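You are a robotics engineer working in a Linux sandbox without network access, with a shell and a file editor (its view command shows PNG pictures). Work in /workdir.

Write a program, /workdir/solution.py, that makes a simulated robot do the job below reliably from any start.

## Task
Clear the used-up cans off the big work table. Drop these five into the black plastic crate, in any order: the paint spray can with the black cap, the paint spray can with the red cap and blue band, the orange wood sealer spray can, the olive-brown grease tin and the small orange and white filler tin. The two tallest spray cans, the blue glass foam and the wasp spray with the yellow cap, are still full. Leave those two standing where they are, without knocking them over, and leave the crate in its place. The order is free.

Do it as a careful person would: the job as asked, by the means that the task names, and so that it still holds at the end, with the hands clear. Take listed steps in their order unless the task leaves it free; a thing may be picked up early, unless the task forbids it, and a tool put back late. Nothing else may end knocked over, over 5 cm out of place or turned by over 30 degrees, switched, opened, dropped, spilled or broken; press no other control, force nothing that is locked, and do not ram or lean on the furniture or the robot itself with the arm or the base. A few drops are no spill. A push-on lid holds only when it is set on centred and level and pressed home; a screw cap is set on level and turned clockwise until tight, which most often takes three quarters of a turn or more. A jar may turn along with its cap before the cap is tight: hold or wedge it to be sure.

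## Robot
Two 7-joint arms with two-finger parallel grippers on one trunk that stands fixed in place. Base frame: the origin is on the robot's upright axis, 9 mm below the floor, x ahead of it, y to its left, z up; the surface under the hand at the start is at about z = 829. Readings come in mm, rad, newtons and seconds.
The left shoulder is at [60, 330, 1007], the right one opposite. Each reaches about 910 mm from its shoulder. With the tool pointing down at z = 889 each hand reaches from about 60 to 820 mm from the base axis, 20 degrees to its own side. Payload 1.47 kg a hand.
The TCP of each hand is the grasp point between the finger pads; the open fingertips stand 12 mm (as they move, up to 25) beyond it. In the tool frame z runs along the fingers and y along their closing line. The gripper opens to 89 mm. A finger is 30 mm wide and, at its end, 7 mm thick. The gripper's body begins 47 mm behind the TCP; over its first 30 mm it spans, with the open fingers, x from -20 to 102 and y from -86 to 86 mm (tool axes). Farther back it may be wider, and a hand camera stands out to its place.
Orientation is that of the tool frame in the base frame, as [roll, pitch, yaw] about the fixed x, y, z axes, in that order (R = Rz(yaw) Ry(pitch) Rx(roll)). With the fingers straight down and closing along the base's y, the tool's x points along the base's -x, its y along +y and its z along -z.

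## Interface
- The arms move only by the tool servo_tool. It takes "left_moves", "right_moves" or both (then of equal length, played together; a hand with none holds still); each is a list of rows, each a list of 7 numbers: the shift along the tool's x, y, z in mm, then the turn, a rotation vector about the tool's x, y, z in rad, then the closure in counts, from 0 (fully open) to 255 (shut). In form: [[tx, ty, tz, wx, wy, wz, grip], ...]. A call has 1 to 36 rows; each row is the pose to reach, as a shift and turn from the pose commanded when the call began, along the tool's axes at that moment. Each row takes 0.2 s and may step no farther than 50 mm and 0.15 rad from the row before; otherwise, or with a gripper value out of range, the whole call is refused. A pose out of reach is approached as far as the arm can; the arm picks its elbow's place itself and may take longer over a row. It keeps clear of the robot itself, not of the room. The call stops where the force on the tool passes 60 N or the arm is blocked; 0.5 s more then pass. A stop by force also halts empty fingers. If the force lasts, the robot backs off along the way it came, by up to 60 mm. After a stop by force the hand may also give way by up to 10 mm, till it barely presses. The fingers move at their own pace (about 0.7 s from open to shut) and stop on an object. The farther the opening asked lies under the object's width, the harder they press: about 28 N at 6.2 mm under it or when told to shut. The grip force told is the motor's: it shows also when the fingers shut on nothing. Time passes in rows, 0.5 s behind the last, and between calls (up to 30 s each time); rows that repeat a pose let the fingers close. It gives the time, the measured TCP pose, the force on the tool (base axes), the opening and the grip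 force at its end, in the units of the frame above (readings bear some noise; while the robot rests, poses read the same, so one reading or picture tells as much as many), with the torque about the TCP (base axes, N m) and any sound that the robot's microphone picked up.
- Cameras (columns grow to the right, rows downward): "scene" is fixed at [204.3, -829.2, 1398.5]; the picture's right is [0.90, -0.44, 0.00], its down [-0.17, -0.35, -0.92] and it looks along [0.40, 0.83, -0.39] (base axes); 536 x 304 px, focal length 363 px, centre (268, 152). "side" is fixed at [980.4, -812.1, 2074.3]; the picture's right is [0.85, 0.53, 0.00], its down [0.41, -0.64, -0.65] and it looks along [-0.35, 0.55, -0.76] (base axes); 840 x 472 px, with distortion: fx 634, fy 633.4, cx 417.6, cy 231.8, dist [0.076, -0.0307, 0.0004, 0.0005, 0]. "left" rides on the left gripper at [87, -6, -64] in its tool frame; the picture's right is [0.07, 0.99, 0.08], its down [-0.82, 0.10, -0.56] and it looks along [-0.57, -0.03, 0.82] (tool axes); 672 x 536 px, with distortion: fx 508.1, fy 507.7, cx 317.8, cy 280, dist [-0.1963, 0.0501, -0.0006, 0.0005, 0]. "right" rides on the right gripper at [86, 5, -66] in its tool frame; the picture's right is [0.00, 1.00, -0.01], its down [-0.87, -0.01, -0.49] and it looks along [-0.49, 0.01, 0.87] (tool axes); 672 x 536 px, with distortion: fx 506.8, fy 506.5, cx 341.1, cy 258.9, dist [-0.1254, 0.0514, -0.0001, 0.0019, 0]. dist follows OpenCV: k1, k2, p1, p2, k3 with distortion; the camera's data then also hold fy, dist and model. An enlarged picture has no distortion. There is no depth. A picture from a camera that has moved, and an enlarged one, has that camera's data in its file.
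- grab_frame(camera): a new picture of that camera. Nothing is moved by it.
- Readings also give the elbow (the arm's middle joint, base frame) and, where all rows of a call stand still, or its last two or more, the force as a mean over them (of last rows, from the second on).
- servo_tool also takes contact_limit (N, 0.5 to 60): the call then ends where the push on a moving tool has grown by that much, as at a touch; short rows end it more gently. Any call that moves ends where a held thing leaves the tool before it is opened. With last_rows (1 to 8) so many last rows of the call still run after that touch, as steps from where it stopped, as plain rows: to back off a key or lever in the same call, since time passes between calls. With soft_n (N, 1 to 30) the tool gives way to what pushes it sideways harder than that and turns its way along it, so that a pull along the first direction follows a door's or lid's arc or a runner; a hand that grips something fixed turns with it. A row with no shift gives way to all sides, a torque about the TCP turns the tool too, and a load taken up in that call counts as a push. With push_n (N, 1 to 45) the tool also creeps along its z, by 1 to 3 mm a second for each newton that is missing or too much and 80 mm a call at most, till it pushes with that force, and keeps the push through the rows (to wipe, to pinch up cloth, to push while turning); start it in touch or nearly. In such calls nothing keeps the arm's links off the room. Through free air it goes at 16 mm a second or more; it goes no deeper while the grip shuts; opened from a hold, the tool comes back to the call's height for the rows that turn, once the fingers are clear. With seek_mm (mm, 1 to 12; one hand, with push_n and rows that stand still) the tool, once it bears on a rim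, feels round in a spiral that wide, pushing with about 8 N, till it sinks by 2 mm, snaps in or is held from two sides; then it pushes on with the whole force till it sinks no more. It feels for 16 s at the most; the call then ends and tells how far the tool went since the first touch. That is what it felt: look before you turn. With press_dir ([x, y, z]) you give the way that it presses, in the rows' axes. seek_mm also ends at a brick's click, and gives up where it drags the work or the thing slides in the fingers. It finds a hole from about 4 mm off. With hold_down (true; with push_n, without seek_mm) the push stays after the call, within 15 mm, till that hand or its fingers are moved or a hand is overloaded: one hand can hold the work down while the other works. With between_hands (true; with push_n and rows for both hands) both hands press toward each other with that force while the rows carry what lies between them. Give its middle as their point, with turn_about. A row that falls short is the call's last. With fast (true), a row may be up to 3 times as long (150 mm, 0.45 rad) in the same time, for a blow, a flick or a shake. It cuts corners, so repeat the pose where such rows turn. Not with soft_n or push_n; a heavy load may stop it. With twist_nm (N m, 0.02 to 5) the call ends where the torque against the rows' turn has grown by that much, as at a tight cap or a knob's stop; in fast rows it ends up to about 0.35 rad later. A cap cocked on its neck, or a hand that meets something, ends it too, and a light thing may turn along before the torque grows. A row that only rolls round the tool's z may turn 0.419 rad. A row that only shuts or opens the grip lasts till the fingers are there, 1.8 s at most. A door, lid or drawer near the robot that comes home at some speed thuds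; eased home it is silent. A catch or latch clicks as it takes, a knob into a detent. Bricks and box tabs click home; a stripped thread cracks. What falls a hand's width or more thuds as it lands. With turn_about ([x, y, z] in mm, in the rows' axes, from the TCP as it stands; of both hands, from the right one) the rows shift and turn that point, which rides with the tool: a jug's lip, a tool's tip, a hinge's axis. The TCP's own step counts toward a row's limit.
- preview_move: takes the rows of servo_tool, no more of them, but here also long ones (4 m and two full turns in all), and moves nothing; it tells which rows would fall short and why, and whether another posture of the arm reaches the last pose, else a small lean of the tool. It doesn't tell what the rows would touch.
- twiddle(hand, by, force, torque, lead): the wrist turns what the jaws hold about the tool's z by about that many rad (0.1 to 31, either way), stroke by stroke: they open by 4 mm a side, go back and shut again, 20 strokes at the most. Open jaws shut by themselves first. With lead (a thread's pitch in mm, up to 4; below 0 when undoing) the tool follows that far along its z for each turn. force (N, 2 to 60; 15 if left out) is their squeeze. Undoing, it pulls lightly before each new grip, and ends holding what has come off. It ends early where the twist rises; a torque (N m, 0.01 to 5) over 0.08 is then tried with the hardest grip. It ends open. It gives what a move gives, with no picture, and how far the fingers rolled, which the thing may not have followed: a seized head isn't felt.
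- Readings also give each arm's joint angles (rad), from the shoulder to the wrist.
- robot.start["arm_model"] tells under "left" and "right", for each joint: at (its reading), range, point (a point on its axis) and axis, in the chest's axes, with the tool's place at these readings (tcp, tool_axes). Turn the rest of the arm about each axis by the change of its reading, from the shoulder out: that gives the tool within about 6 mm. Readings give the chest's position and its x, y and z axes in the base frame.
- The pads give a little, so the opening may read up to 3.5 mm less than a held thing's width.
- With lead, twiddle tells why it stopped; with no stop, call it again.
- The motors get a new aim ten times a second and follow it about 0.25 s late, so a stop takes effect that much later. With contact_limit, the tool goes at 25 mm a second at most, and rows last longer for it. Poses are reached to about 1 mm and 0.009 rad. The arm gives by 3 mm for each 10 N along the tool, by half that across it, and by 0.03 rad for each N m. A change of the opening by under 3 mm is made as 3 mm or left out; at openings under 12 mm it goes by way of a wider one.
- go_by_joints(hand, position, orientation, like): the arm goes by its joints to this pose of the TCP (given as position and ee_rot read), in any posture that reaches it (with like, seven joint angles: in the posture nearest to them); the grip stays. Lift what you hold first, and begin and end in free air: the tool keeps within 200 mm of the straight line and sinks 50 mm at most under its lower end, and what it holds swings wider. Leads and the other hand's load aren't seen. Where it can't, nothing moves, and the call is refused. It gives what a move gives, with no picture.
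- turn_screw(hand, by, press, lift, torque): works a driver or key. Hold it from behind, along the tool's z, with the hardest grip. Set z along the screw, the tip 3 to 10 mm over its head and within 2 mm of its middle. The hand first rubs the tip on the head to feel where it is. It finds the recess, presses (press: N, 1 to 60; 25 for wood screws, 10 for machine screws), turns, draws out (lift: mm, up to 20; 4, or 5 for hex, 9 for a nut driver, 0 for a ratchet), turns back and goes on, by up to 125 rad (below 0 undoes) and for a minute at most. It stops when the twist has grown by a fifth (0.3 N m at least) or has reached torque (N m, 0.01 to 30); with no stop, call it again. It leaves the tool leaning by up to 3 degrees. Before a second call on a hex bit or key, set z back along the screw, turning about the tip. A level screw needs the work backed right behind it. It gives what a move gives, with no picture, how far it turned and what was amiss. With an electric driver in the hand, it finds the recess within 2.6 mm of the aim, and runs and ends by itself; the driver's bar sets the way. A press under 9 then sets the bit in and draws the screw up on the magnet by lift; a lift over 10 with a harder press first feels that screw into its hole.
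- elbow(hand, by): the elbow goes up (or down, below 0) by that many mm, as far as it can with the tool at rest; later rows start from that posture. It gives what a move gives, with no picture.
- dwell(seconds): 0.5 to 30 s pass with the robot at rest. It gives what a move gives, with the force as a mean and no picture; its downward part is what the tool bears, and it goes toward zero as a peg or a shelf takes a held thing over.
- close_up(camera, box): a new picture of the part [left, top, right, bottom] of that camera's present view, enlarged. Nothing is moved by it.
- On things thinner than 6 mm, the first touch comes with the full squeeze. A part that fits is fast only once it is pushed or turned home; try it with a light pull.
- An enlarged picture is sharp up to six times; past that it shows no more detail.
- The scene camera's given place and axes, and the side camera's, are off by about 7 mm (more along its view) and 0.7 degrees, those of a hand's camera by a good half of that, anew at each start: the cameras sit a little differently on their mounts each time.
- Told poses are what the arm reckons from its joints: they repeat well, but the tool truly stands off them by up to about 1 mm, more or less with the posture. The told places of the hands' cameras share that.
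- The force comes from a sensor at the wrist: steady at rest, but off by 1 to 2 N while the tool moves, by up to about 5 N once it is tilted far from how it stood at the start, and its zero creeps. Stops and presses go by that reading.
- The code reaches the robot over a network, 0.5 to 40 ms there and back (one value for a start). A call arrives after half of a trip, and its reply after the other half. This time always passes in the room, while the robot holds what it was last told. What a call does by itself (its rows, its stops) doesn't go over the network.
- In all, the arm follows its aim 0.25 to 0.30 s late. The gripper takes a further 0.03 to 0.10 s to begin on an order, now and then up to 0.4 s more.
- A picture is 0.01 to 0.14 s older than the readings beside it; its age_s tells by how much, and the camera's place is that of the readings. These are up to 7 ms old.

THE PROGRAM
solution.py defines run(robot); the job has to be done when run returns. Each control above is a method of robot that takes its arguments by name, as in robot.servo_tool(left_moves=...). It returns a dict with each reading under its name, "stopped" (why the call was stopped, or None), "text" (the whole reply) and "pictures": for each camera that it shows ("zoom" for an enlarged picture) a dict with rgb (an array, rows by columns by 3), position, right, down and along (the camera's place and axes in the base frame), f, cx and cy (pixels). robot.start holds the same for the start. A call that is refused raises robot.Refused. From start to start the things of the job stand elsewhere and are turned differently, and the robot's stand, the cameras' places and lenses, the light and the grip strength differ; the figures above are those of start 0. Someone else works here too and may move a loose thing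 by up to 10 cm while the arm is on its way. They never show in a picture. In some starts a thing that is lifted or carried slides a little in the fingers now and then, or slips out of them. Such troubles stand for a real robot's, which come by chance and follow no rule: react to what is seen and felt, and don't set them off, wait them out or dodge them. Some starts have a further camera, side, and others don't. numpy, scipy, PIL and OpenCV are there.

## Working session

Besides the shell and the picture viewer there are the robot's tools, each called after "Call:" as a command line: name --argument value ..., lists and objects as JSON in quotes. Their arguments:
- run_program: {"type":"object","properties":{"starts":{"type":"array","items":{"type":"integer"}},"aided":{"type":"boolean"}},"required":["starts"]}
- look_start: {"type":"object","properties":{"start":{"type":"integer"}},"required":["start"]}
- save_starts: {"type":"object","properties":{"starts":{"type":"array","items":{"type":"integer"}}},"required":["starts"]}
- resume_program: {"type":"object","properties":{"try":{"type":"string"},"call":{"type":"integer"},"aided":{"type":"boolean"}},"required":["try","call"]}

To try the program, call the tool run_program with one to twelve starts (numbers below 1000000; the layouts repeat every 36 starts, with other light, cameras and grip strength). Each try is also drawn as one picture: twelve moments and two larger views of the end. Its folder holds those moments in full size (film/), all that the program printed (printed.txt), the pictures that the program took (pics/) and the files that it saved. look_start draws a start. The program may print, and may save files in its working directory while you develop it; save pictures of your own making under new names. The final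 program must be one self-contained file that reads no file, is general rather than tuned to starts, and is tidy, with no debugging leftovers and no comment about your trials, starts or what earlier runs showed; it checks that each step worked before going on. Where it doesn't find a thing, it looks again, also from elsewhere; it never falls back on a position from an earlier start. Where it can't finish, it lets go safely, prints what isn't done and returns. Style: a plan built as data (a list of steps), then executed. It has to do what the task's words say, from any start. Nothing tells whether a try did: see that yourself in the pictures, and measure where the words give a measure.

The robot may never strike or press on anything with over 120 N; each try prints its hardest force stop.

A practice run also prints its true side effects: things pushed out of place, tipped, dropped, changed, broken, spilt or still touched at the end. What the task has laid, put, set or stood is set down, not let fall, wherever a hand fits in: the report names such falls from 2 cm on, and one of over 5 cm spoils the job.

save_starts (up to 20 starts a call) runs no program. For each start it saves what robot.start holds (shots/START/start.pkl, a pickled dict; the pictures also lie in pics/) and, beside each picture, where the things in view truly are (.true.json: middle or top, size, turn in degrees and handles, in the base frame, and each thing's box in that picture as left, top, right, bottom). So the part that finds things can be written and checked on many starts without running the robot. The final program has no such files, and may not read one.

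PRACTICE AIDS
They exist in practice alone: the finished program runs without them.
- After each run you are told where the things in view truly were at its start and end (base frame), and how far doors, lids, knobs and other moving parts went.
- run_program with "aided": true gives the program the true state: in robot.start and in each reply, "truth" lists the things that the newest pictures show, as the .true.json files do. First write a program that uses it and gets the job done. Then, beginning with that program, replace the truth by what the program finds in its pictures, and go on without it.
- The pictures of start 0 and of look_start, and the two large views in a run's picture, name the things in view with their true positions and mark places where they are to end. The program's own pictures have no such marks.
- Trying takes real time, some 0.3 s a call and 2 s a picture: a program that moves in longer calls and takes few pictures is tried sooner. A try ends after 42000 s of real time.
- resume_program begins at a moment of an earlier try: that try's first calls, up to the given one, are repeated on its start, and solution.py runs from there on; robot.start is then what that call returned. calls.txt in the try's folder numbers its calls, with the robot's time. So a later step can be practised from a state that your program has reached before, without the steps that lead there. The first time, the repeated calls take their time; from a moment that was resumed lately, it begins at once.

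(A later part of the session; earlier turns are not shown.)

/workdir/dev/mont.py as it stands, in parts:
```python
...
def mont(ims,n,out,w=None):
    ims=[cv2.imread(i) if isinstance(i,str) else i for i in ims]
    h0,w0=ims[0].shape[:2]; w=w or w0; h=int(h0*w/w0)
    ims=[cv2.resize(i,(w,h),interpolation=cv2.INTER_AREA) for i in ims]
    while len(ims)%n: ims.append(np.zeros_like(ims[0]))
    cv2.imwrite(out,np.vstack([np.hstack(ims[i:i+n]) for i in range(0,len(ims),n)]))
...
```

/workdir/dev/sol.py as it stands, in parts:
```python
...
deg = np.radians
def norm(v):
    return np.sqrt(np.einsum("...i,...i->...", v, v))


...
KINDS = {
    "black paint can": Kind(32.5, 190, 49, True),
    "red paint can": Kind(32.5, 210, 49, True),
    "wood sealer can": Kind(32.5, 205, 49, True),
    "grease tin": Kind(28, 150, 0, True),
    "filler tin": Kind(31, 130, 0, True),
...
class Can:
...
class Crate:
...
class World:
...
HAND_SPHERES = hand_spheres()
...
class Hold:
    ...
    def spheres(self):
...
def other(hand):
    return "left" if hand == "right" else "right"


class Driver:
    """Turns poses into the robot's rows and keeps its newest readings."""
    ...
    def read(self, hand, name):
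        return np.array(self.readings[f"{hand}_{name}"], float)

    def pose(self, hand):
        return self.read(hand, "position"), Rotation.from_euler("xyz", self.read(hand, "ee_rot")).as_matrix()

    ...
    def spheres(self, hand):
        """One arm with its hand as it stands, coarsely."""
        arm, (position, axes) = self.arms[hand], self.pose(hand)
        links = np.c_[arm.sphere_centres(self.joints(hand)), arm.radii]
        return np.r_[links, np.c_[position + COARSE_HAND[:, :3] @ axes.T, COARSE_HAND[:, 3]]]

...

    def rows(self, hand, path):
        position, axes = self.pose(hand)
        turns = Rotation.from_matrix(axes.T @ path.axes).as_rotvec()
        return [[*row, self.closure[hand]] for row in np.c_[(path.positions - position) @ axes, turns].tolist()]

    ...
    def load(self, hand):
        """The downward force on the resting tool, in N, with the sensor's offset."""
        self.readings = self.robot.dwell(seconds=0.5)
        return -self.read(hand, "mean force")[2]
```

```bash
cd /workdir && cat dev/e3.py dev/common.py dev/mont.py dev/g.py dev/tp.py dev/build.sh; nproc; free -g
```

```text
import time, pickle
EXTRA=0
def truth_world(truth,w):
    T={t['name']:t for t in truth}
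    for n,t in T.items():
        if n=='scrap crate':
            w.table=t['foot_top_z'][0]; new=Crate(np.array([*t['centre'][:2],w.table]),deg(t['yaw']),t['size'][0]/400)
            if w.crate and norm(w.crate.foot-new.foot)>3: print('   >>> crate moved',w.crate.foot,new.foot)
            w.crate=new
        if n in KINDS:
            K=KINDS[n]; sc=max(t['size'])/(K.height-(16.5 if K.cap else 0)) if n not in w.cans else w.cans[n].scale
            w.cans[n]=Can(n,np.array([*t['centre'][:2],t['foot_top_z'][0]]),UP,sc); w.cans[n].t=t
def run(robot):
    dr=Driver(robot); w=World(); truth_world(robot.start['truth'],w)
    def sp(h,x,y,z,az,t): return np.array([x,y*HANDS[h],z*1.]),tool_axes(deg(az*HANDS[h]),deg(t))
    home={h:sp(h,380,440,1400,-50,65) for h in HANDS}
    REC=[]
    def shot(h,tag):
        r=robot.grab_frame(camera=h); p=dict(r['pictures'][h]); p['rgb']=cv2.imencode('.png',p['rgb'])[1]
        REC.append(dict(tag=tag,hand=h,pic=p,truth=r['truth'],readings={k:v for k,v in dr.readings.items() if k not in('pictures','truth')}))
        dr.readings['truth']=r['truth']
    def gohome(h):
        try: dr.readings=robot.go_by_joints(hand=h,position=home[h][0].tolist(),orientation=Rotation.from_matrix(home[h][1]).as_euler('xyz').tolist(),like=HOME_POSTURE.tolist())
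        except robot.Refused as e: print('REFUSED',e); dr.move(h,dr.line_to(h,*home[h]))
        if np.abs(dr.joints(h)-HOME_POSTURE).max()>.15: print('home',dr.joints(h))
    def changed(tag,skip=None):
        old={n:c.foot for n,c in w.cans.items()}; truth_world(dr.readings['truth'],w); ch=False
        for n in old:
            if n!=skip and norm(old[n]-w.cans[n].foot)>4: print('   >>>',tag,dr.readings['time_s'],n,old[n],w.cans[n].foot,w.cans[n].t['tilt']); ch=True
        return ch
    for h in HANDS: dr.move(h,dr.line_to(h,np.r_[dr.pose(h)[0][:2],1300]))
    for h in HANDS: gohome(h); changed('home')
    for h in HANDS:
        for v in [(400,150,1330,-30,30),(620,130,1330,-20,55),(620,400,1330,10,35),(470,300,1330,60,45),(430,480,1330,20,30)]:
            dr.reach(h,dr.line_to(h,*sp(h,*v))); shot(h,'survey'); changed('survey')
        gohome(h)
    for h in HANDS: shot(h,'survey'); changed('survey')
    for it in range(8):
        opts=[]
        for h in HANDS:
            P=Planner(w,dr.arms[h],dr.obstacles(h))
            for n in w.left_over():
                if w.cans[n].t['tilt']>5: continue
                r=P.picks(w.cans[n],dr.pose(h),dr.joints(h))
                if r: opts.append((r[0].cost+(1 if KINDS[n].cap else 0),h,n,r[0],P))
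        if not opts: break
        n=min(opts,key=lambda o:o[0])[2]; res=[]
        for c,h,n2,r,P in opts:
            if n2==n:
                dl=P.delivery(r.hold,r.legs['approach'].end,r.joints)
                if dl: res.append((r.cost+dl.cost,h,r,dl))
        c,h,r,dl=min(res,key=lambda x:x[0]); can=r.hold.can_at(*dl.legs['lower'].end)
        ok=True
        for name,leg in r.legs.items():
            s=dr.move(h,leg,15 if name=='approach' else 40)
            if s or norm(dr.pose(h)[0]-leg.end[0])>5: print('STOP',name,s,dr.pose(h)[0]-leg.end[0])
            if name!='approach': shot(h,name+':'+n)
            if changed(f'{n} {name} {dr.pose(h)[0]}'): ok=False;break
        if not ok:
            dr.move(h,dr.line_to(h,np.r_[dr.pose(h)[0][:2],1200])); gohome(h); continue
        dq=np.abs(dr.joints(h)-r.joints).max()
        f0=dr.load(h); dr.set_grip(h,SHUT); rel=[]; fall=wt=-99
        for name,leg in dl.legs.items():
            if name=='lower' and EXTRA: leg=dr.line_to(h,leg.end[0]+UP*max(0,EXTRA-(can.foot[2]-w.crate.floor)))
            if name=='back off':
                fall=w.cans[n].foot[2]-w.crate.floor; dr.set_grip(h,OPEN); snd=dr.readings.get('sound')
                if EXTRA: leg=dr.line_to(h,dr.pose(h)[0]-45*dr.pose(h)[1][:,2])
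            s=dr.move(h,leg,30)
            if s or norm(dr.pose(h)[0]-leg.end[0])>5: print('STOP',name,s,dr.pose(h)[0]-leg.end[0])
            if name=='carry': shot(other(h),'carry:'+n)
            changed(f'{n} {name}',n)
            if name=='lift': wt=dr.load(h)-f0
            if name in('lift','carry','lower'): rel.append((round(w.cans[n].foot[2]-r.hold.can_at(*dr.pose(h)).foot[2]),w.cans[n].t['tilt'],dr.gap(h)))
            if s: dr.set_grip(h,OPEN); dr.move(h,dr.line_to(h,np.r_[dr.pose(h)[0][:2],1200])); break
        gohome(h); shot(h,'home'); changed('after',n)
        print(f'{n[:6]} {h[0]} dq {dq:.2f} wt {wt:.1f} {rel} fall {fall:.0f} -> tilt {w.cans[n].t["tilt"]} d {norm((w.cans[n].foot-can.foot)[:2]):.0f}')
    pickle.dump((robot.start['arm_model'],REC),open('rec.pkl','wb'))
import pickle, json, numpy as np
def load(s):
    d=pickle.load(open(f'/workdir/shots/{s}/start.pkl','rb'))
    d.update(d['pictures']); T={}
    caps=[]
    import glob
    for f in sorted(glob.glob(f'/workdir/shots/{s}/pics/*.true.json')):
        for t in json.load(open(f))['things']:
            if t['name']=='spray can cap': caps.append(t)
            else: T[t['name']]=t
    for n,t in T.items():
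        t['top']=t['foot_top_z'][1]
        for c in caps:
            if np.hypot(c['centre'][0]-t['centre'][0],c['centre'][1]-t['centre'][1])<5: t['top']=c['foot_top_z'][1]; t['cap']=c
    return d,T

def true_world(S,T):
    z=T['scrap crate']['foot_top_z'][0]; c=T['scrap crate']
    w=S.World(z,S.Crate(np.array([*c['centre'][:2],z]),np.radians(c['yaw']),c['size'][0]/400))
    sc=T['glass foam can']['size'][2]/254.5
    for n in S.KINDS:
        w.cans[n]=S.Can(n,np.array([*T[n]['centre'][:2],z]),S.UP,sc if S.KINDS[n].cap else 1.)
    return w
import cv2,sys,numpy as np
def mont(ims,n,out,w=None):
    ims=[cv2.imread(i) if isinstance(i,str) else i for i in ims]
    h0,w0=ims[0].shape[:2]; w=w or w0; h=int(h0*w/w0)
    ims=[cv2.resize(i,(w,h),interpolation=cv2.INTER_AREA) for i in ims]
    while len(ims)%n: ims.append(np.zeros_like(ims[0]))
    cv2.imwrite(out,np.vstack([np.hstack(ims[i:i+n]) for i in range(0,len(ims),n)]))
if __name__=='__main__': mont(sys.argv[3:],int(sys.argv[1]),'/workdir/dev/v.png',int(sys.argv[2]))
import json,cv2,numpy as np
from base import *
def proj(c,P):
    M=np.array([c['right'],c['down'],c['along']]); v=(P-np.array(c['position']))@M.T
    x,y=v[...,0]/v[...,2],v[...,1]/v[...,2]; k1,k2,p1,p2,k3=c.get('dist',[0]*5); r=x*x+y*y; s=1+k1*r+k2*r*r
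    return np.stack([c['f']*(x*s+2*p1*x*y+p2*(r+2*x*x))+c['cx'],c.get('fy',c['f'])*(y*s+p1*(r+2*y*y)+2*p2*x*y)+c['cy']],-1)
if __name__=='__main__':
  d='../runs/003_start0/pics/'
  out=[]
  for n,p,R,ax in (('011_left',[518.5,-150.2,1250.7],tool_axes(0,0),0),('014_left',[521,-149.4,1248.7],tool_axes(np.pi/2,0),1),('016_left',[520,-150,1249],tool_axes(np.pi/2,0),1)):
    c=json.load(open(d+n+'.json')); im=cv2.imread(d+n+'.png')
    print(R.T@(np.array(c['position'])-p))
    k=2.5
    u,v=np.meshgrid(np.arange(-110,120,1/k),np.arange(-200,30,1/k))
    P=np.array(p)+u[...,None]*R[:,ax]+v[...,None]*R[:,2]
    m=proj(c,P).astype(np.float32)-.5; o=cv2.remap(im,m[...,0],m[...,1],cv2.INTER_CUBIC)
    o=(255*(o/255.)**.7).astype(np.uint8)
    for a in range(-100,120,20):
        cv2.line(o,(int((a+110)*k),0),(int((a+110)*k),999),(0,255,0),1); cv2.putText(o,str(a),(int((a+110)*k),570),0,.4,(0,0,255))
    for a in range(-200,30,20):
        cv2.line(o,(0,int((a+200)*k)),(999,int((a+200)*k)),(0,255,0),1); cv2.putText(o,str(a),(0,int((a+200)*k)),0,.4,(0,0,255))
    out.append(o)
  cv2.imwrite('v.png',np.hstack(out))
import os; os.environ['OMP_NUM_THREADS']='1'
import sol as S, sys, time
from sol import *
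from common import *
for s in map(int,sys.argv[1:]):
    d,T=load(s); w=true_world(S,T); arms={h:Arm(d,h) for h in HANDS}
    q0=np.array([0,-.445,0,1.59,0,1.477,0])
    home={h:(np.array([450,330*HANDS[h],1330.]),tool_axes(0,deg(30))) for h in HANDS}
    def rs(h):
        o='left' if h=='right' else 'right'
        a=arms[o]; sp=[(*c,r) for c,r in zip(a.sphere_centres(q0)[::2],a.radii[::2])]+[(*(home[o][0]+home[o][1]@[20,0,-60]),100)]
        sp+=beads((0,0,800),(0,0,1600),50,9)
        for a in arms.values(): sp+=beads(a.shoulder,a.shoulder-200*UP,70,3)
        return np.array(sp)
    print('start',s)
    while w.left_over():
        t=time.time(); opts=[]
        for h in HANDS:
            P=Planner(w,arms[h],rs(h))
            for n in w.left_over():
                r=P.picks(w.cans[n],home[h],q0)
                if r: opts.append((r[0].cost+(0 if KINDS[n].cap else 1),h,n,r[0],P))
        opts.sort(key=lambda o:o[0]); t1=time.time()-t
        if not opts: print('   NO PICK',w.left_over()); break
        n=opts[0][2]; res=[]
        for c,h,n2,r,P in opts:
            if n2==n:
                dl=P.delivery(r.hold,r.legs['approach'].end,r.joints)
                if dl: res.append((r.cost+dl.cost,h,r,dl))
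        if not res: print('   NO DELIVERY',n); break
        c,h,r,dl=min(res,key=lambda x:x[0]); can=r.hold.can_at(*dl.legs['lower'].end)
        print(f'   {n:16s} {h:5s} pick {r.cost:.1f} tilt {np.degrees(r.hold.tilt):.0f} az {np.degrees(heading(r.legs["approach"].end[1][:,0])):4.0f} | place {dl.cost:.1f} {np.round(can.foot[:2])} fall {can.foot[2]-w.crate.floor:.0f} lean {np.degrees(np.arccos(min(1,can.axis[2]))):.0f}  t {t1:.1f} {time.time()-t:.1f}')
        w.cans[n]=replace(can,foot=np.r_[can.foot[:2],w.crate.floor],axis=UP)
#!/bin/bash
cd /workdir/src; cat [0-9]_*.py > /workdir/dev/sol.py
2
               total        used        free      shared  buff/cache   available
Mem:               3           0           3           0           0           3
Swap:              0           0           0
```

```bash
cd /workdir/dev && cat > rec.py <<'E'
import pickle,cv2,numpy as np,glob
def loadrec(path):
    am,R=pickle.load(open(path,'rb'))
    for r in R: r['pic']['rgb']=cv2.imdecode(r['pic']['rgb'],1)
    return R
E
python3 -c "
from rec import *; from mont import mont
R=loadrec('../runs/009_start3/rec.pkl')
print([(i,r['tag'],r['hand'][0]) for i,r in enumerate(R)])
mont([r['pic']['rgb'][...,::-1] for r in R[:12]],4,'v.png',500)
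print({k:v for k,v in R[0]['pic'].items() if k!='rgb'})
for t in R[0]['truth']: print(t)
"
```

```text
[(0, 'survey', 'l'), (1, 'survey', 'l'), (2, 'survey', 'l'), (3, 'survey', 'l'), (4, 'survey', 'l'), (5, 'survey', 'r'), (6, 'survey', 'r'), (7, 'survey', 'r'), (8, 'survey', 'r'), (9, 'survey', 'r'), (10, 'survey', 'l'), (11, 'survey', 'r'), (12, 'hover:grease tin', 'l'), (13, 'descend:grease tin', 'l'), (14, 'carry:grease tin', 'r'), (15, 'home', 'l'), (16, 'hover:filler tin', 'r'), (17, 'descend:filler tin', 'r'), (18, 'home', 'r'), (19, 'hover:red paint can', 'r'), (20, 'descend:red paint can', 'r'), (21, 'carry:red paint can', 'l'), (22, 'home', 'r'), (23, 'hover:black paint can', 'l'), (24, 'descend:black paint can', 'l'), (25, 'carry:black paint can', 'r'), (26, 'home', 'l'), (27, 'hover:wood sealer can', 'r'), (28, 'descend:wood sealer can', 'r'), (29, 'carry:wood sealer can', 'l'), (30, 'home', 'r')]
{'position': array([ 437.8,  127.2, 1429.2]), 'right': array([-0.4439, -0.8947, -0.0486]), 'down': array([-0.8934,  0.4378,  0.1006]), 'along': array([-0.0687,  0.0882, -0.9937]), 'f': 530.5, 'cx': 335.0, 'cy': 283.3, 'fy': 530.7, 'dist': array([-0.1224,  0.0252, -0.0013,  0.0011,  0.    ]), 'model': 'radial', 'age_s': 0.04}
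{'name': 'black paint can', 'centre': [489.0, -27.0, 902.0], 'size': [63.0, 63.0, 170.0], 'yaw': -70.0, 'tilt': 0, 'foot_top_z': [817.0, 987.0]}
{'name': 'scrap crate', 'centre': [813.0, -167.0, 900.0], 'size': [388.0, 291.0, 165.0], 'yaw': 85.0, 'tilt': 0, 'foot_top_z': [817.0, 982.0], 'handles': [[796.0, -355.0, 968.0], [830.0, 22.0, 968.0]]}
{'name': 'red paint can', 'centre': [457.0, -598.0, 912.0], 'size': [63.0, 63.0, 189.0], 'yaw': 171.0, 'tilt': 0, 'foot_top_z': [817.0, 1007.0]}
{'name': 'wood sealer can', 'centre': [587.0, -90.0, 909.0], 'size': [63.0, 63.0, 185.0], 'yaw': -136.0, 'tilt': 0, 'foot_top_z': [817.0, 1002.0]}
{'name': 'grease tin', 'centre': [577.0, 52.0, 892.0], 'size': [56.0, 56.0, 150.0], 'yaw': 177.0, 'tilt': 0, 'foot_top_z': [817.0, 967.0]}
{'name': 'filler tin', 'centre': [355.0, -234.0, 882.0], 'size': [62.0, 62.0, 130.0], 'yaw': 14.0, 'tilt': 0, 'foot_top_z': [817.0, 947.0]}
{'name': 'glass foam can', 'centre': [349.0, 94.0, 942.0], 'size': [63.0, 63.0, 249.0], 'yaw': 51.0, 'tilt': 0, 'foot_top_z': [817.0, 1066.0]}
{'name': 'wasp spray can', 'centre': [469.0, -323.0, 939.0], 'size': [63.0, 63.0, 244.0], 'yaw': 164.0, 'tilt': 0, 'foot_top_z': [817.0, 1061.0]}
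{'name': 'spray can cap', 'centre': [349.0, 94.0, 1059.0], 'size': [64.0, 63.0, 48.0], 'yaw': 51.0, 'tilt': 0, 'foot_top_z': [1035.0, 1082.0]}
{'name': 'spray can cap', 'centre': [469.0, -323.0, 1054.0], 'size': [64.0, 63.0, 48.0], 'yaw': 164.0, 'tilt': 0, 'foot_top_z': [1030.0, 1078.0]}
{'name': 'spray can cap', 'centre': [489.0, -27.0, 979.0], 'size': [64.0, 63.0, 48.0], 'yaw': -70.0, 'tilt': 0, 'foot_top_z': [955.0, 1003.0]}
{'name': 'spray can cap', 'centre': [457.0, -598.0, 999.0], 'size': [64.0, 63.0, 48.0], 'yaw': 171.0, 'tilt': 0, 'foot_top_z': [975.0, 1023.0]}
{'name': 'spray can cap', 'centre': [587.0, -90.0, 994.0], 'size': [64.0, 63.0, 48.0], 'yaw': -136.0, 'tilt': 0, 'foot_top_z': [970.0, 1018.0]}
```

View /workdir/dev/v.png

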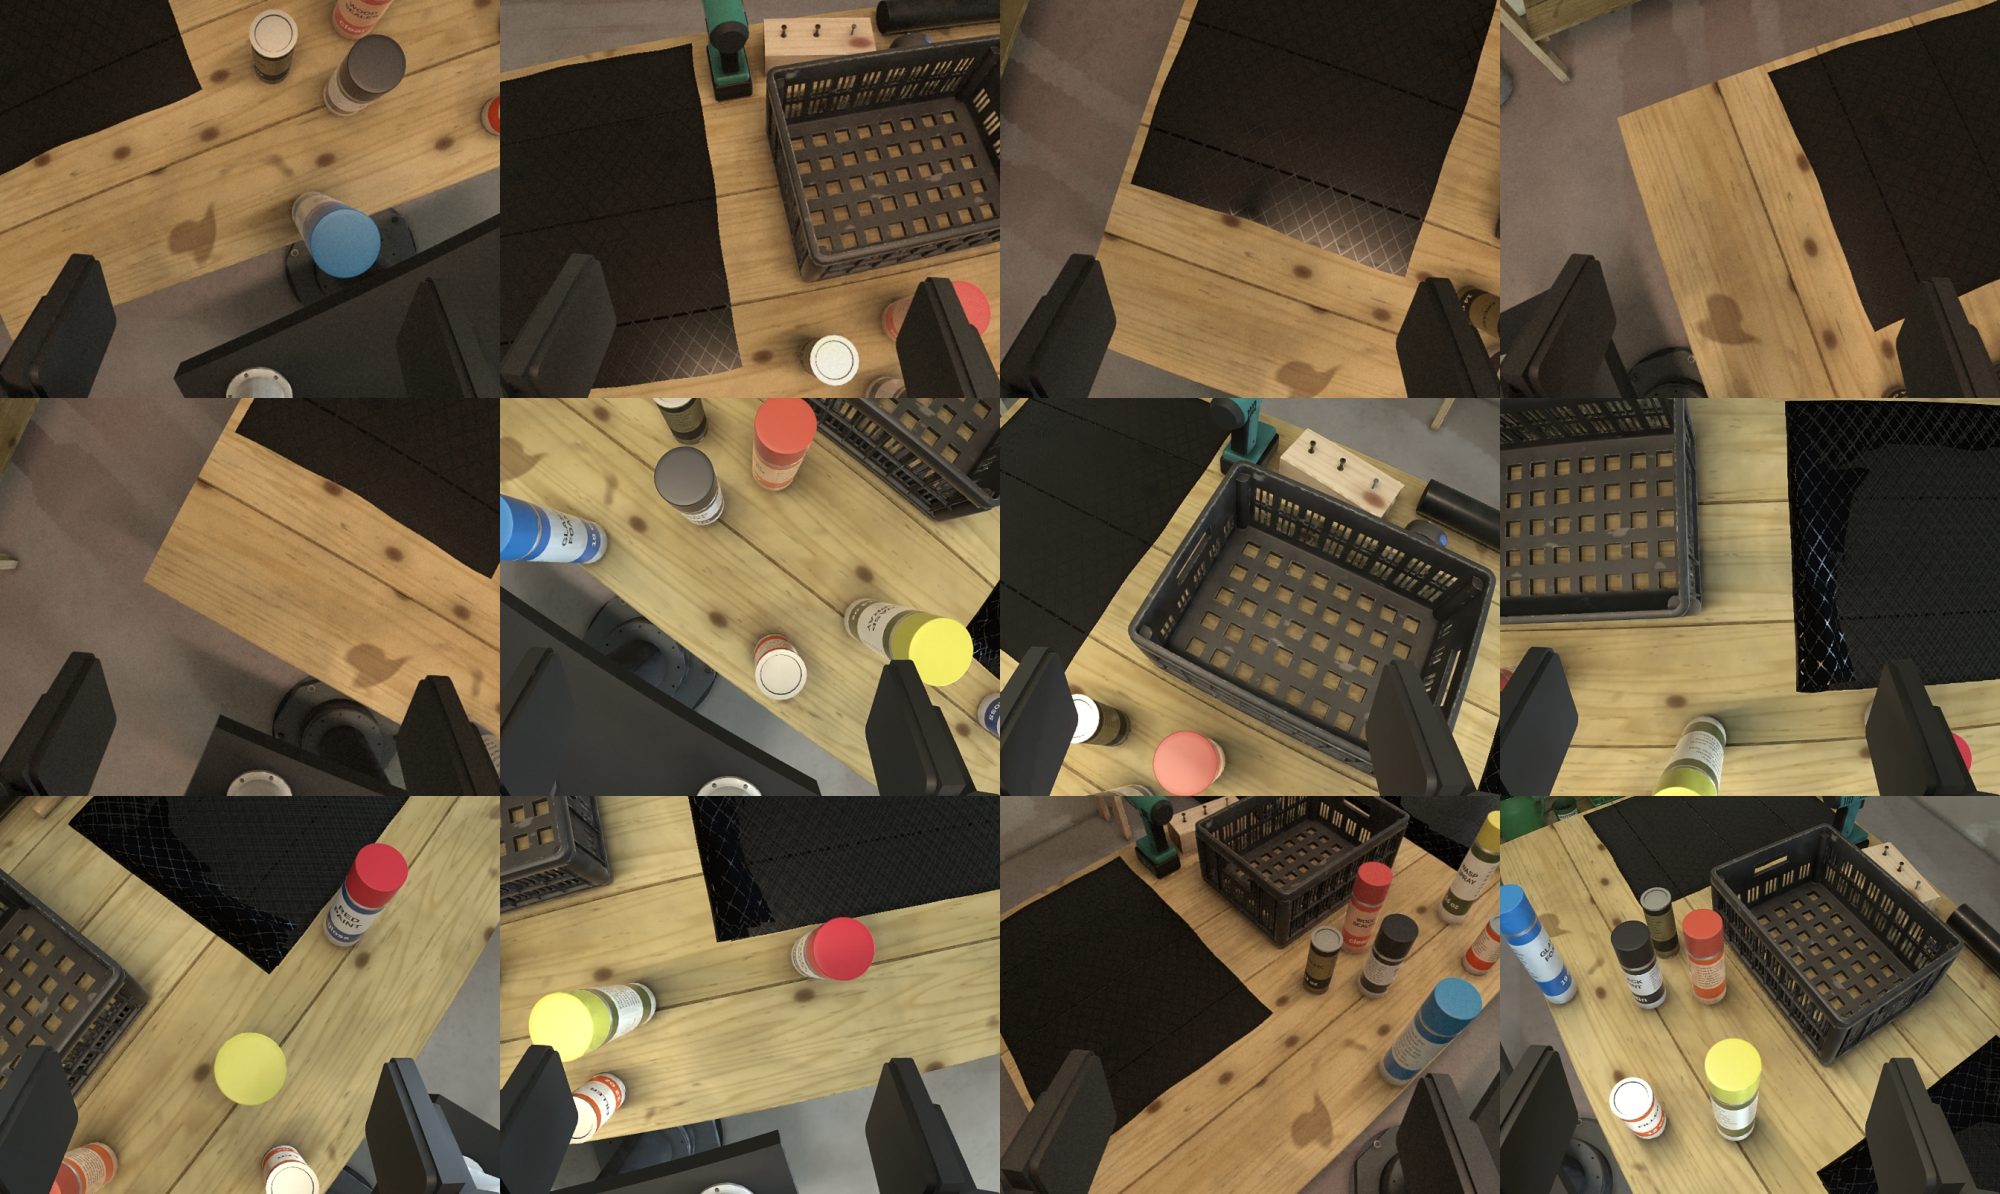

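```bash
cd /workdir/dev && python3 -c "
from rec import *; from mont import mont
R=loadrec('../runs/009_start4/rec.pkl')
print([(i,r['tag'],r['hand'][0]) for i,r in enumerate(R)])
mont([r['pic']['rgb'][...,::-1] for r in R[10:]],5,'v.png',400)
"
```

```text
[(0, 'survey', 'l'), (1, 'survey', 'l'), (2, 'survey', 'l'), (3, 'survey', 'l'), (4, 'survey', 'l'), (5, 'survey', 'r'), (6, 'survey', 'r'), (7, 'survey', 'r'), (8, 'survey', 'r'), (9, 'survey', 'r'), (10, 'survey', 'l'), (11, 'survey', 'r'), (12, 'hover:grease tin', 'r'), (13, 'descend:grease tin', 'r'), (14, 'carry:grease tin', 'l'), (15, 'home', 'r'), (16, 'hover:red paint can', 'r'), (17, 'descend:red paint can', 'r'), (18, 'carry:red paint can', 'l'), (19, 'home', 'r'), (20, 'hover:filler tin', 'r'), (21, 'descend:filler tin', 'r'), (22, 'carry:filler tin', 'l'), (23, 'home', 'r'), (24, 'hover:wood sealer can', 'l'), (25, 'descend:wood sealer can', 'l'), (26, 'home', 'l'), (27, 'hover:black paint can', 'l'), (28, 'descend:black paint can', 'l'), (29, 'carry:black paint can', 'r'), (30, 'home', 'l')]
```

View /workdir/dev/v.png

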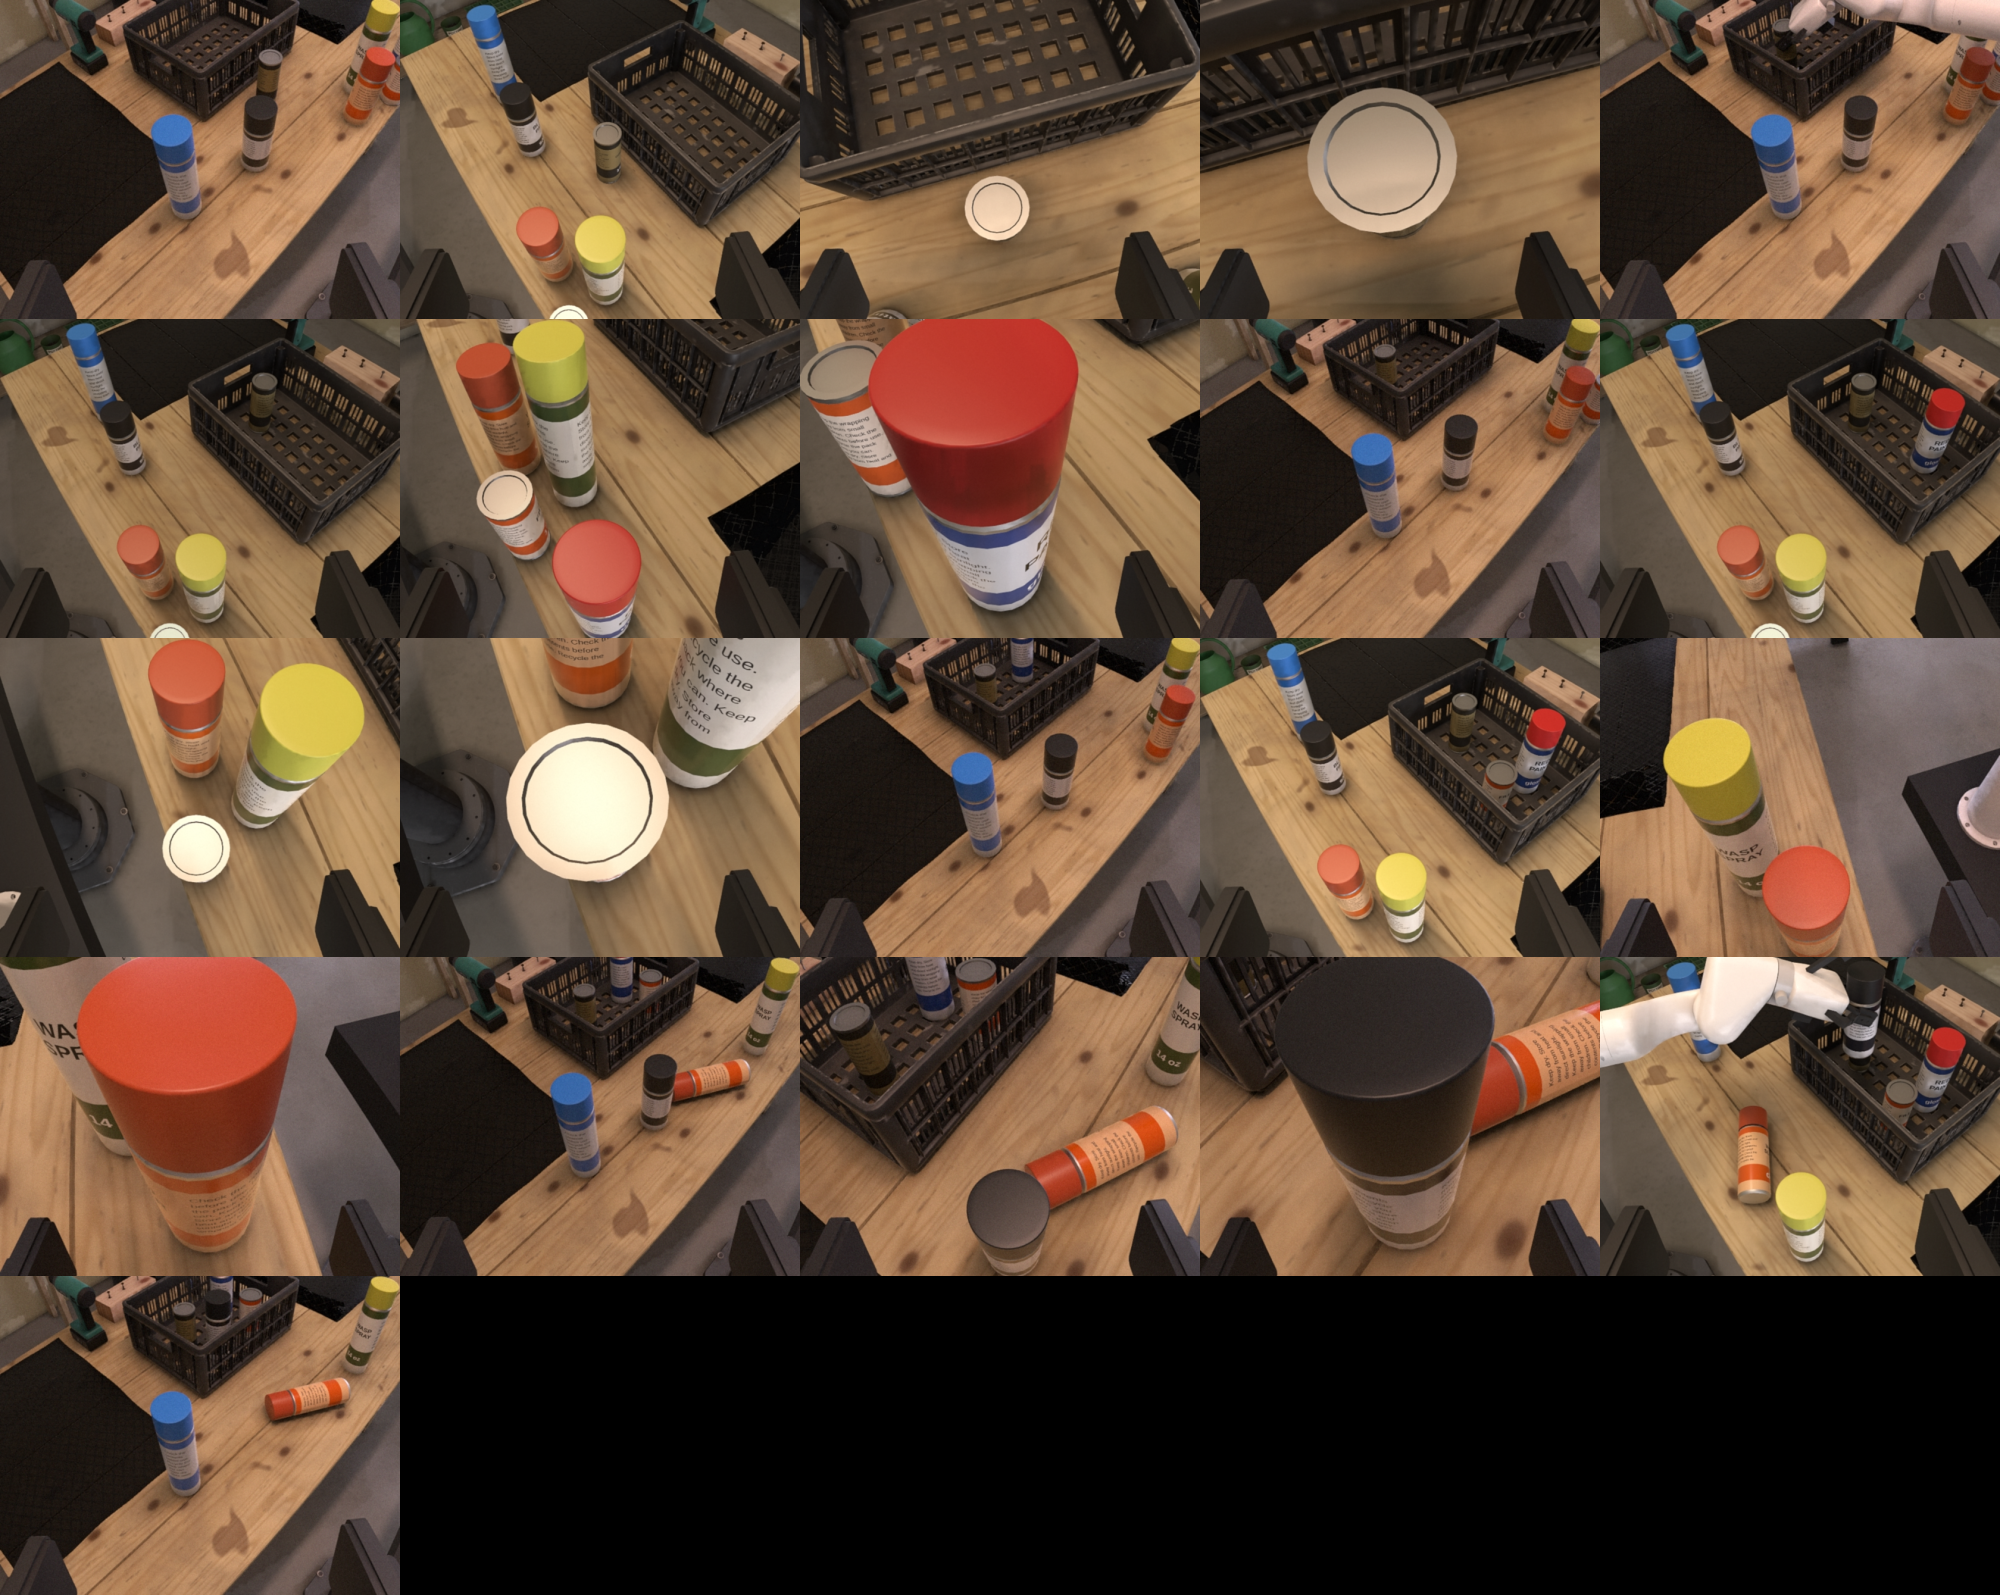

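```bash
cd /workdir && cat > src/3_a_views.py <<'E'
# ------------------------------------------------------------------- pictures

class View:
    """A hand camera's picture without distortion, and where it was taken from.

    Colours are logarithms relative to the table's wood, which takes out the
    exposure and the colour cast. `mount` is the camera's error on its bracket
    (shift and turn), shared by all views of that camera.
    """

    SIZE, FOCAL = np.array([760, 608]), 510.0

    def __init__(self, picture, mount, robot_spheres):
        self.mount = mount
        self.told_position = np.array(picture["position"], float)
        self.told_axes = np.array([picture[name] for name in ("right", "down", "along")], float).T
        lens = np.array([[picture["f"], 0, picture["cx"] - 0.5],
                         [0, picture.get("fy", picture["f"]), picture["cy"] - 0.5], [0, 0, 1]])
        ideal = np.array([[self.FOCAL, 0, self.SIZE[0] / 2], [0, self.FOCAL, self.SIZE[1] / 2], [0, 0, 1]])
        maps = cv2.initUndistortRectifyMap(lens, np.array(picture.get("dist", np.zeros(5)), float), None,
                                           ideal, self.SIZE.tolist(), cv2.CV_32FC1)
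        raw = np.asarray(picture["rgb"], np.float32)
        rgb = cv2.remap(raw, *maps, cv2.INTER_LINEAR, borderMode=cv2.BORDER_REPLICATE)
        self.place()
        self.clear = self.without_robot(cv2.remap(np.ones(raw.shape[:2], np.uint8), *maps, cv2.INTER_NEAREST),
                                        robot_spheres)
        colours = np.log(cv2.GaussianBlur(rgb, (0, 0), 0.8) + 12)
        red, green, blue = np.moveaxis(colours, -1, 0)
        woody = self.clear & (np.abs(red - green - 0.2) < 0.25) & (np.abs(green - blue - 0.4) < 0.25) & (green > 4.2)
        self.colours = colours - np.median(colours[woody if woody.sum() > 2000 else self.clear], axis=0)

    def place(self):
        self.position = self.told_position + self.told_axes @ self.mount[:3]
        self.axes = self.told_axes @ cv2.Rodrigues(self.mount[3:])[0]

    def without_robot(self, frame, spheres):
        local = (spheres[:, :3] - self.position) @ self.axes
        for pixel, point, radius in zip(self.project(spheres[:, :3]), local, spheres[:, 3] + 4):
            if point[2] > max(radius, 0.5 * norm(point)):
                cv2.circle(frame, pixel.astype(int).tolist(), int(self.FOCAL * radius / point[2]), 0, -1)
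        return cv2.erode(frame, np.ones((7, 7), np.uint8), borderValue=0) > 0

    def project(self, points):
        local = (points - self.position) @ self.axes
        return local[..., :2] * (self.FOCAL / np.maximum(local[..., 2:], 1e-3)) + self.SIZE / 2

    def on_level(self, pixels, height):
        """Where the rays through pixels meet a level plane."""
        rays = np.c_[(pixels - self.SIZE / 2) / self.FOCAL, np.ones(len(pixels))] @ self.axes.T
        return self.position + rays * (height - self.position[2]) / np.minimum(rays[:, 2:], -1e-3)

    def at(self, image, pixels):
        index = np.clip(pixels + 0.5, 0, self.SIZE - 1).astype(int)
        return image[index[..., 1], index[..., 0]]

    def wood_marks(self):
        """Pixels and descriptors of knots and grain on the table."""
        blurred = cv2.blur(self.colours, (15, 15))
        wood = self.clear & (np.ptp(blurred, axis=-1) < 0.2) & (np.abs(blurred[..., 1]) < 0.55)
        grey = np.clip(128 + 400 * (self.colours - cv2.blur(self.colours, (41, 41))).mean(-1), 0, 255)
        marks, descriptors = cv2.SIFT_create(contrastThreshold=0.02).detectAndCompute(
            grey.astype(np.uint8), cv2.erode(wood.astype(np.uint8), np.ones((11, 11), np.uint8)))
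        return np.array([mark.pt for mark in marks]).reshape(-1, 2), descriptors


MOUNT_SPREAD = np.r_[[4.0] * 3, [deg(0.4)] * 3]


def measure_table(views, mounts):
    """The table's height from marks seen in several views; also corrects the mounts."""
    marks = [(view, *view.wood_marks()) for view in views]
    pairs = []
    for (a, pixels_a, ones), (b, pixels_b, others) in itertools.combinations(marks, 2):
        if min(len(pixels_a), len(pixels_b)) > 10 and norm(a.position - b.position) > 60:
            index = [(m.queryIdx, m.trainIdx) for m, n in cv2.BFMatcher().knnMatch(ones, others, k=2)
                     if m.distance < 0.8 * n.distance]
            i, j = np.array(index, int).reshape(-1, 2).T
            pairs.append((a, pixels_a[i], b, pixels_b[j]))

    def gaps(height):
        return np.concatenate([a.on_level(p, height) - b.on_level(q, height) for a, p, b, q in pairs])[:, :2]

    def misfit(values, agree):
        for mount, error in zip(mounts, values[1:].reshape(-1, 6)):
            mount[:] = error * MOUNT_SPREAD
        for view in views:
            view.place()
        return np.r_[gaps(values[0])[agree].ravel(), values[1:]]

    values = np.zeros(1 + 6 * len(mounts))
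    values[0] = max(np.arange(700, 950, 5.0), key=lambda height: (norm(gaps(height)) < 12).sum())
    for tolerance in (25, 6, 3):
        agree = norm(gaps(values[0])) < tolerance
        values = least_squares(misfit, values, args=(agree,), loss="soft_l1", f_scale=tolerance / 3).x
        misfit(values, agree)
    return values[0], agree.sum(), len(agree), np.sqrt((gaps(values[0])[agree]**2).mean())
E
cat > dev/build.sh <<'E'
#!/bin/bash
cd /workdir/src; python3 - <<'P'
import glob
open('/workdir/dev/sol.py','w').write('\n\n\n'.join(open(f).read().strip('\n') for f in sorted(glob.glob('[0-9]_*.py')))+'\n')
P
E
cat >> dev/rec.py <<'E'
import sol as S
def mkviews(path,sel=None):
    am,R=pickle.load(open(path,'rb'))
    class Rb: pass
    rb=Rb(); rb.start=dict(R[0]['readings'],arm_model=am); dr=S.Driver(rb)
    mounts={h:np.zeros(6) for h in S.HANDS}; V=[]
    for r in R:
        if sel and not sel(r): continue
        r['pic']['rgb']=cv2.imdecode(r['pic']['rgb'],1); dr.readings=r['readings']
        v=S.View(r['pic'],mounts[r['hand']],dr.in_view(r['hand'])); v.rec=r; V.append(v)
    return V,mounts
def tworld(truth):
    T={t['name']:t for t in truth}; c=T['scrap crate']; z=c['foot_top_z'][0]
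    w=S.World(z,S.Crate(np.array([*c['centre'][:2],z]),np.radians(c['yaw']),c['size'][0]/400))
    sc=T['glass foam can']['size'][2]/254.5
    for n in S.KINDS:
        if n in T and T[n]['tilt']<3: w.cans[n]=S.Can(n,np.array([*T[n]['centre'][:2],T[n]['foot_top_z'][0]]),S.UP,sc if S.KINDS[n].cap else 1.)
    return w
def show(v):
    im=np.clip(np.exp(v.colours)*[190,160,115]-12,0,255).astype(np.uint8)[...,::-1].copy()
    im[~v.clear]=im[~v.clear]//2+np.array([0,50,0],np.uint8); return im
E
python3 - <<'E'
p='/workdir/src/5_drive.py'; s=open(p).read()
s=s.replace('''    def rows(self, hand, path):''','''    def in_view(self, hand):
        """The parts of the robot that may hide things from this hand's camera."""
        position, axes = self.pose(hand)
        fingers = HAND_SPHERES[HAND_SPHERES[:, 2] > -45]
        return np.r_[np.c_[position + fingers[:, :3] @ axes.T, fingers[:, 3]], self.spheres(other(hand))]

    def rows(self, hand, path):''')
open(p,'w').write(s)
E
dev/build.sh; cd dev; cat > p1.py <<'E'
from rec import *; from mont import mont; import time
np.set_printoptions(precision=2,suppress=True,linewidth=150)
for s in (0,3,4,5,6,7):
    t=time.time(); V,m=mkviews(f'../runs/009_start{s}/rec.pkl',lambda r:r['tag']=='survey'); t1=time.time()
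    r=S.measure_table(V,list(m.values())); w=tworld(V[0].rec['truth'])
    print(s,np.array(r),w.table,[x/S.MOUNT_SPREAD for x in m.values()],round(t1-t,1),round(time.time()-t1,1))
mont([show(v) for v in V],4,'v.png',450)
E
python3 p1.py
```

```text
0 [ 828.69 1567.   5677.      1.17] 829.0 [array([-0.46,  0.25,  0.63,  1.32, -0.25, -0.58]), array([-0.34, -0.02, -0.44,  0.67,  0.62,  2.05])] 0.3 3.0
3 [ 816.85 1590.   5039.      0.93] 817.0 [array([ 0.  , -0.28, -0.56, -0.48, -0.01,  0.16]), array([ 0.54,  0.83, -1.06,  0.85, -1.2 , -0.03])] 0.3 2.3
4 [ 826.03 1859.   4876.      0.95] 826.0 [array([ 0.2 ,  0.07,  0.14,  0.13, -0.1 , -0.28]), array([ 0.23,  0.08, -0.2 , -0.14,  1.  ,  1.15])] 0.2 2.1
5 [ 814.7  1990.   4981.      0.88] 815.0 [array([-0.66,  0.  , -1.07, -0.66,  0.27,  0.82]), array([-0.09,  0.03,  0.02, -0.25, -1.01,  0.85])] 0.2 2.2
6 [ 810.41 1430.   4420.      0.93] 811.0 [array([ 0.4 , -0.54,  0.46, -0.48,  0.74, -0.14]), array([ 0.99, -1.16, -1.72,  0.23, -0.28, -0.61])] 0.2 2.1
7 [ 823.71 2125.   5824.      1.06] 824.0 [array([ 1.17,  0.66, -1.41,  0.43, -0.06, -0.41]), array([ 0.55,  0.16, -0.32,  0.37, -0.25,  0.68])] 0.2 2.4
```

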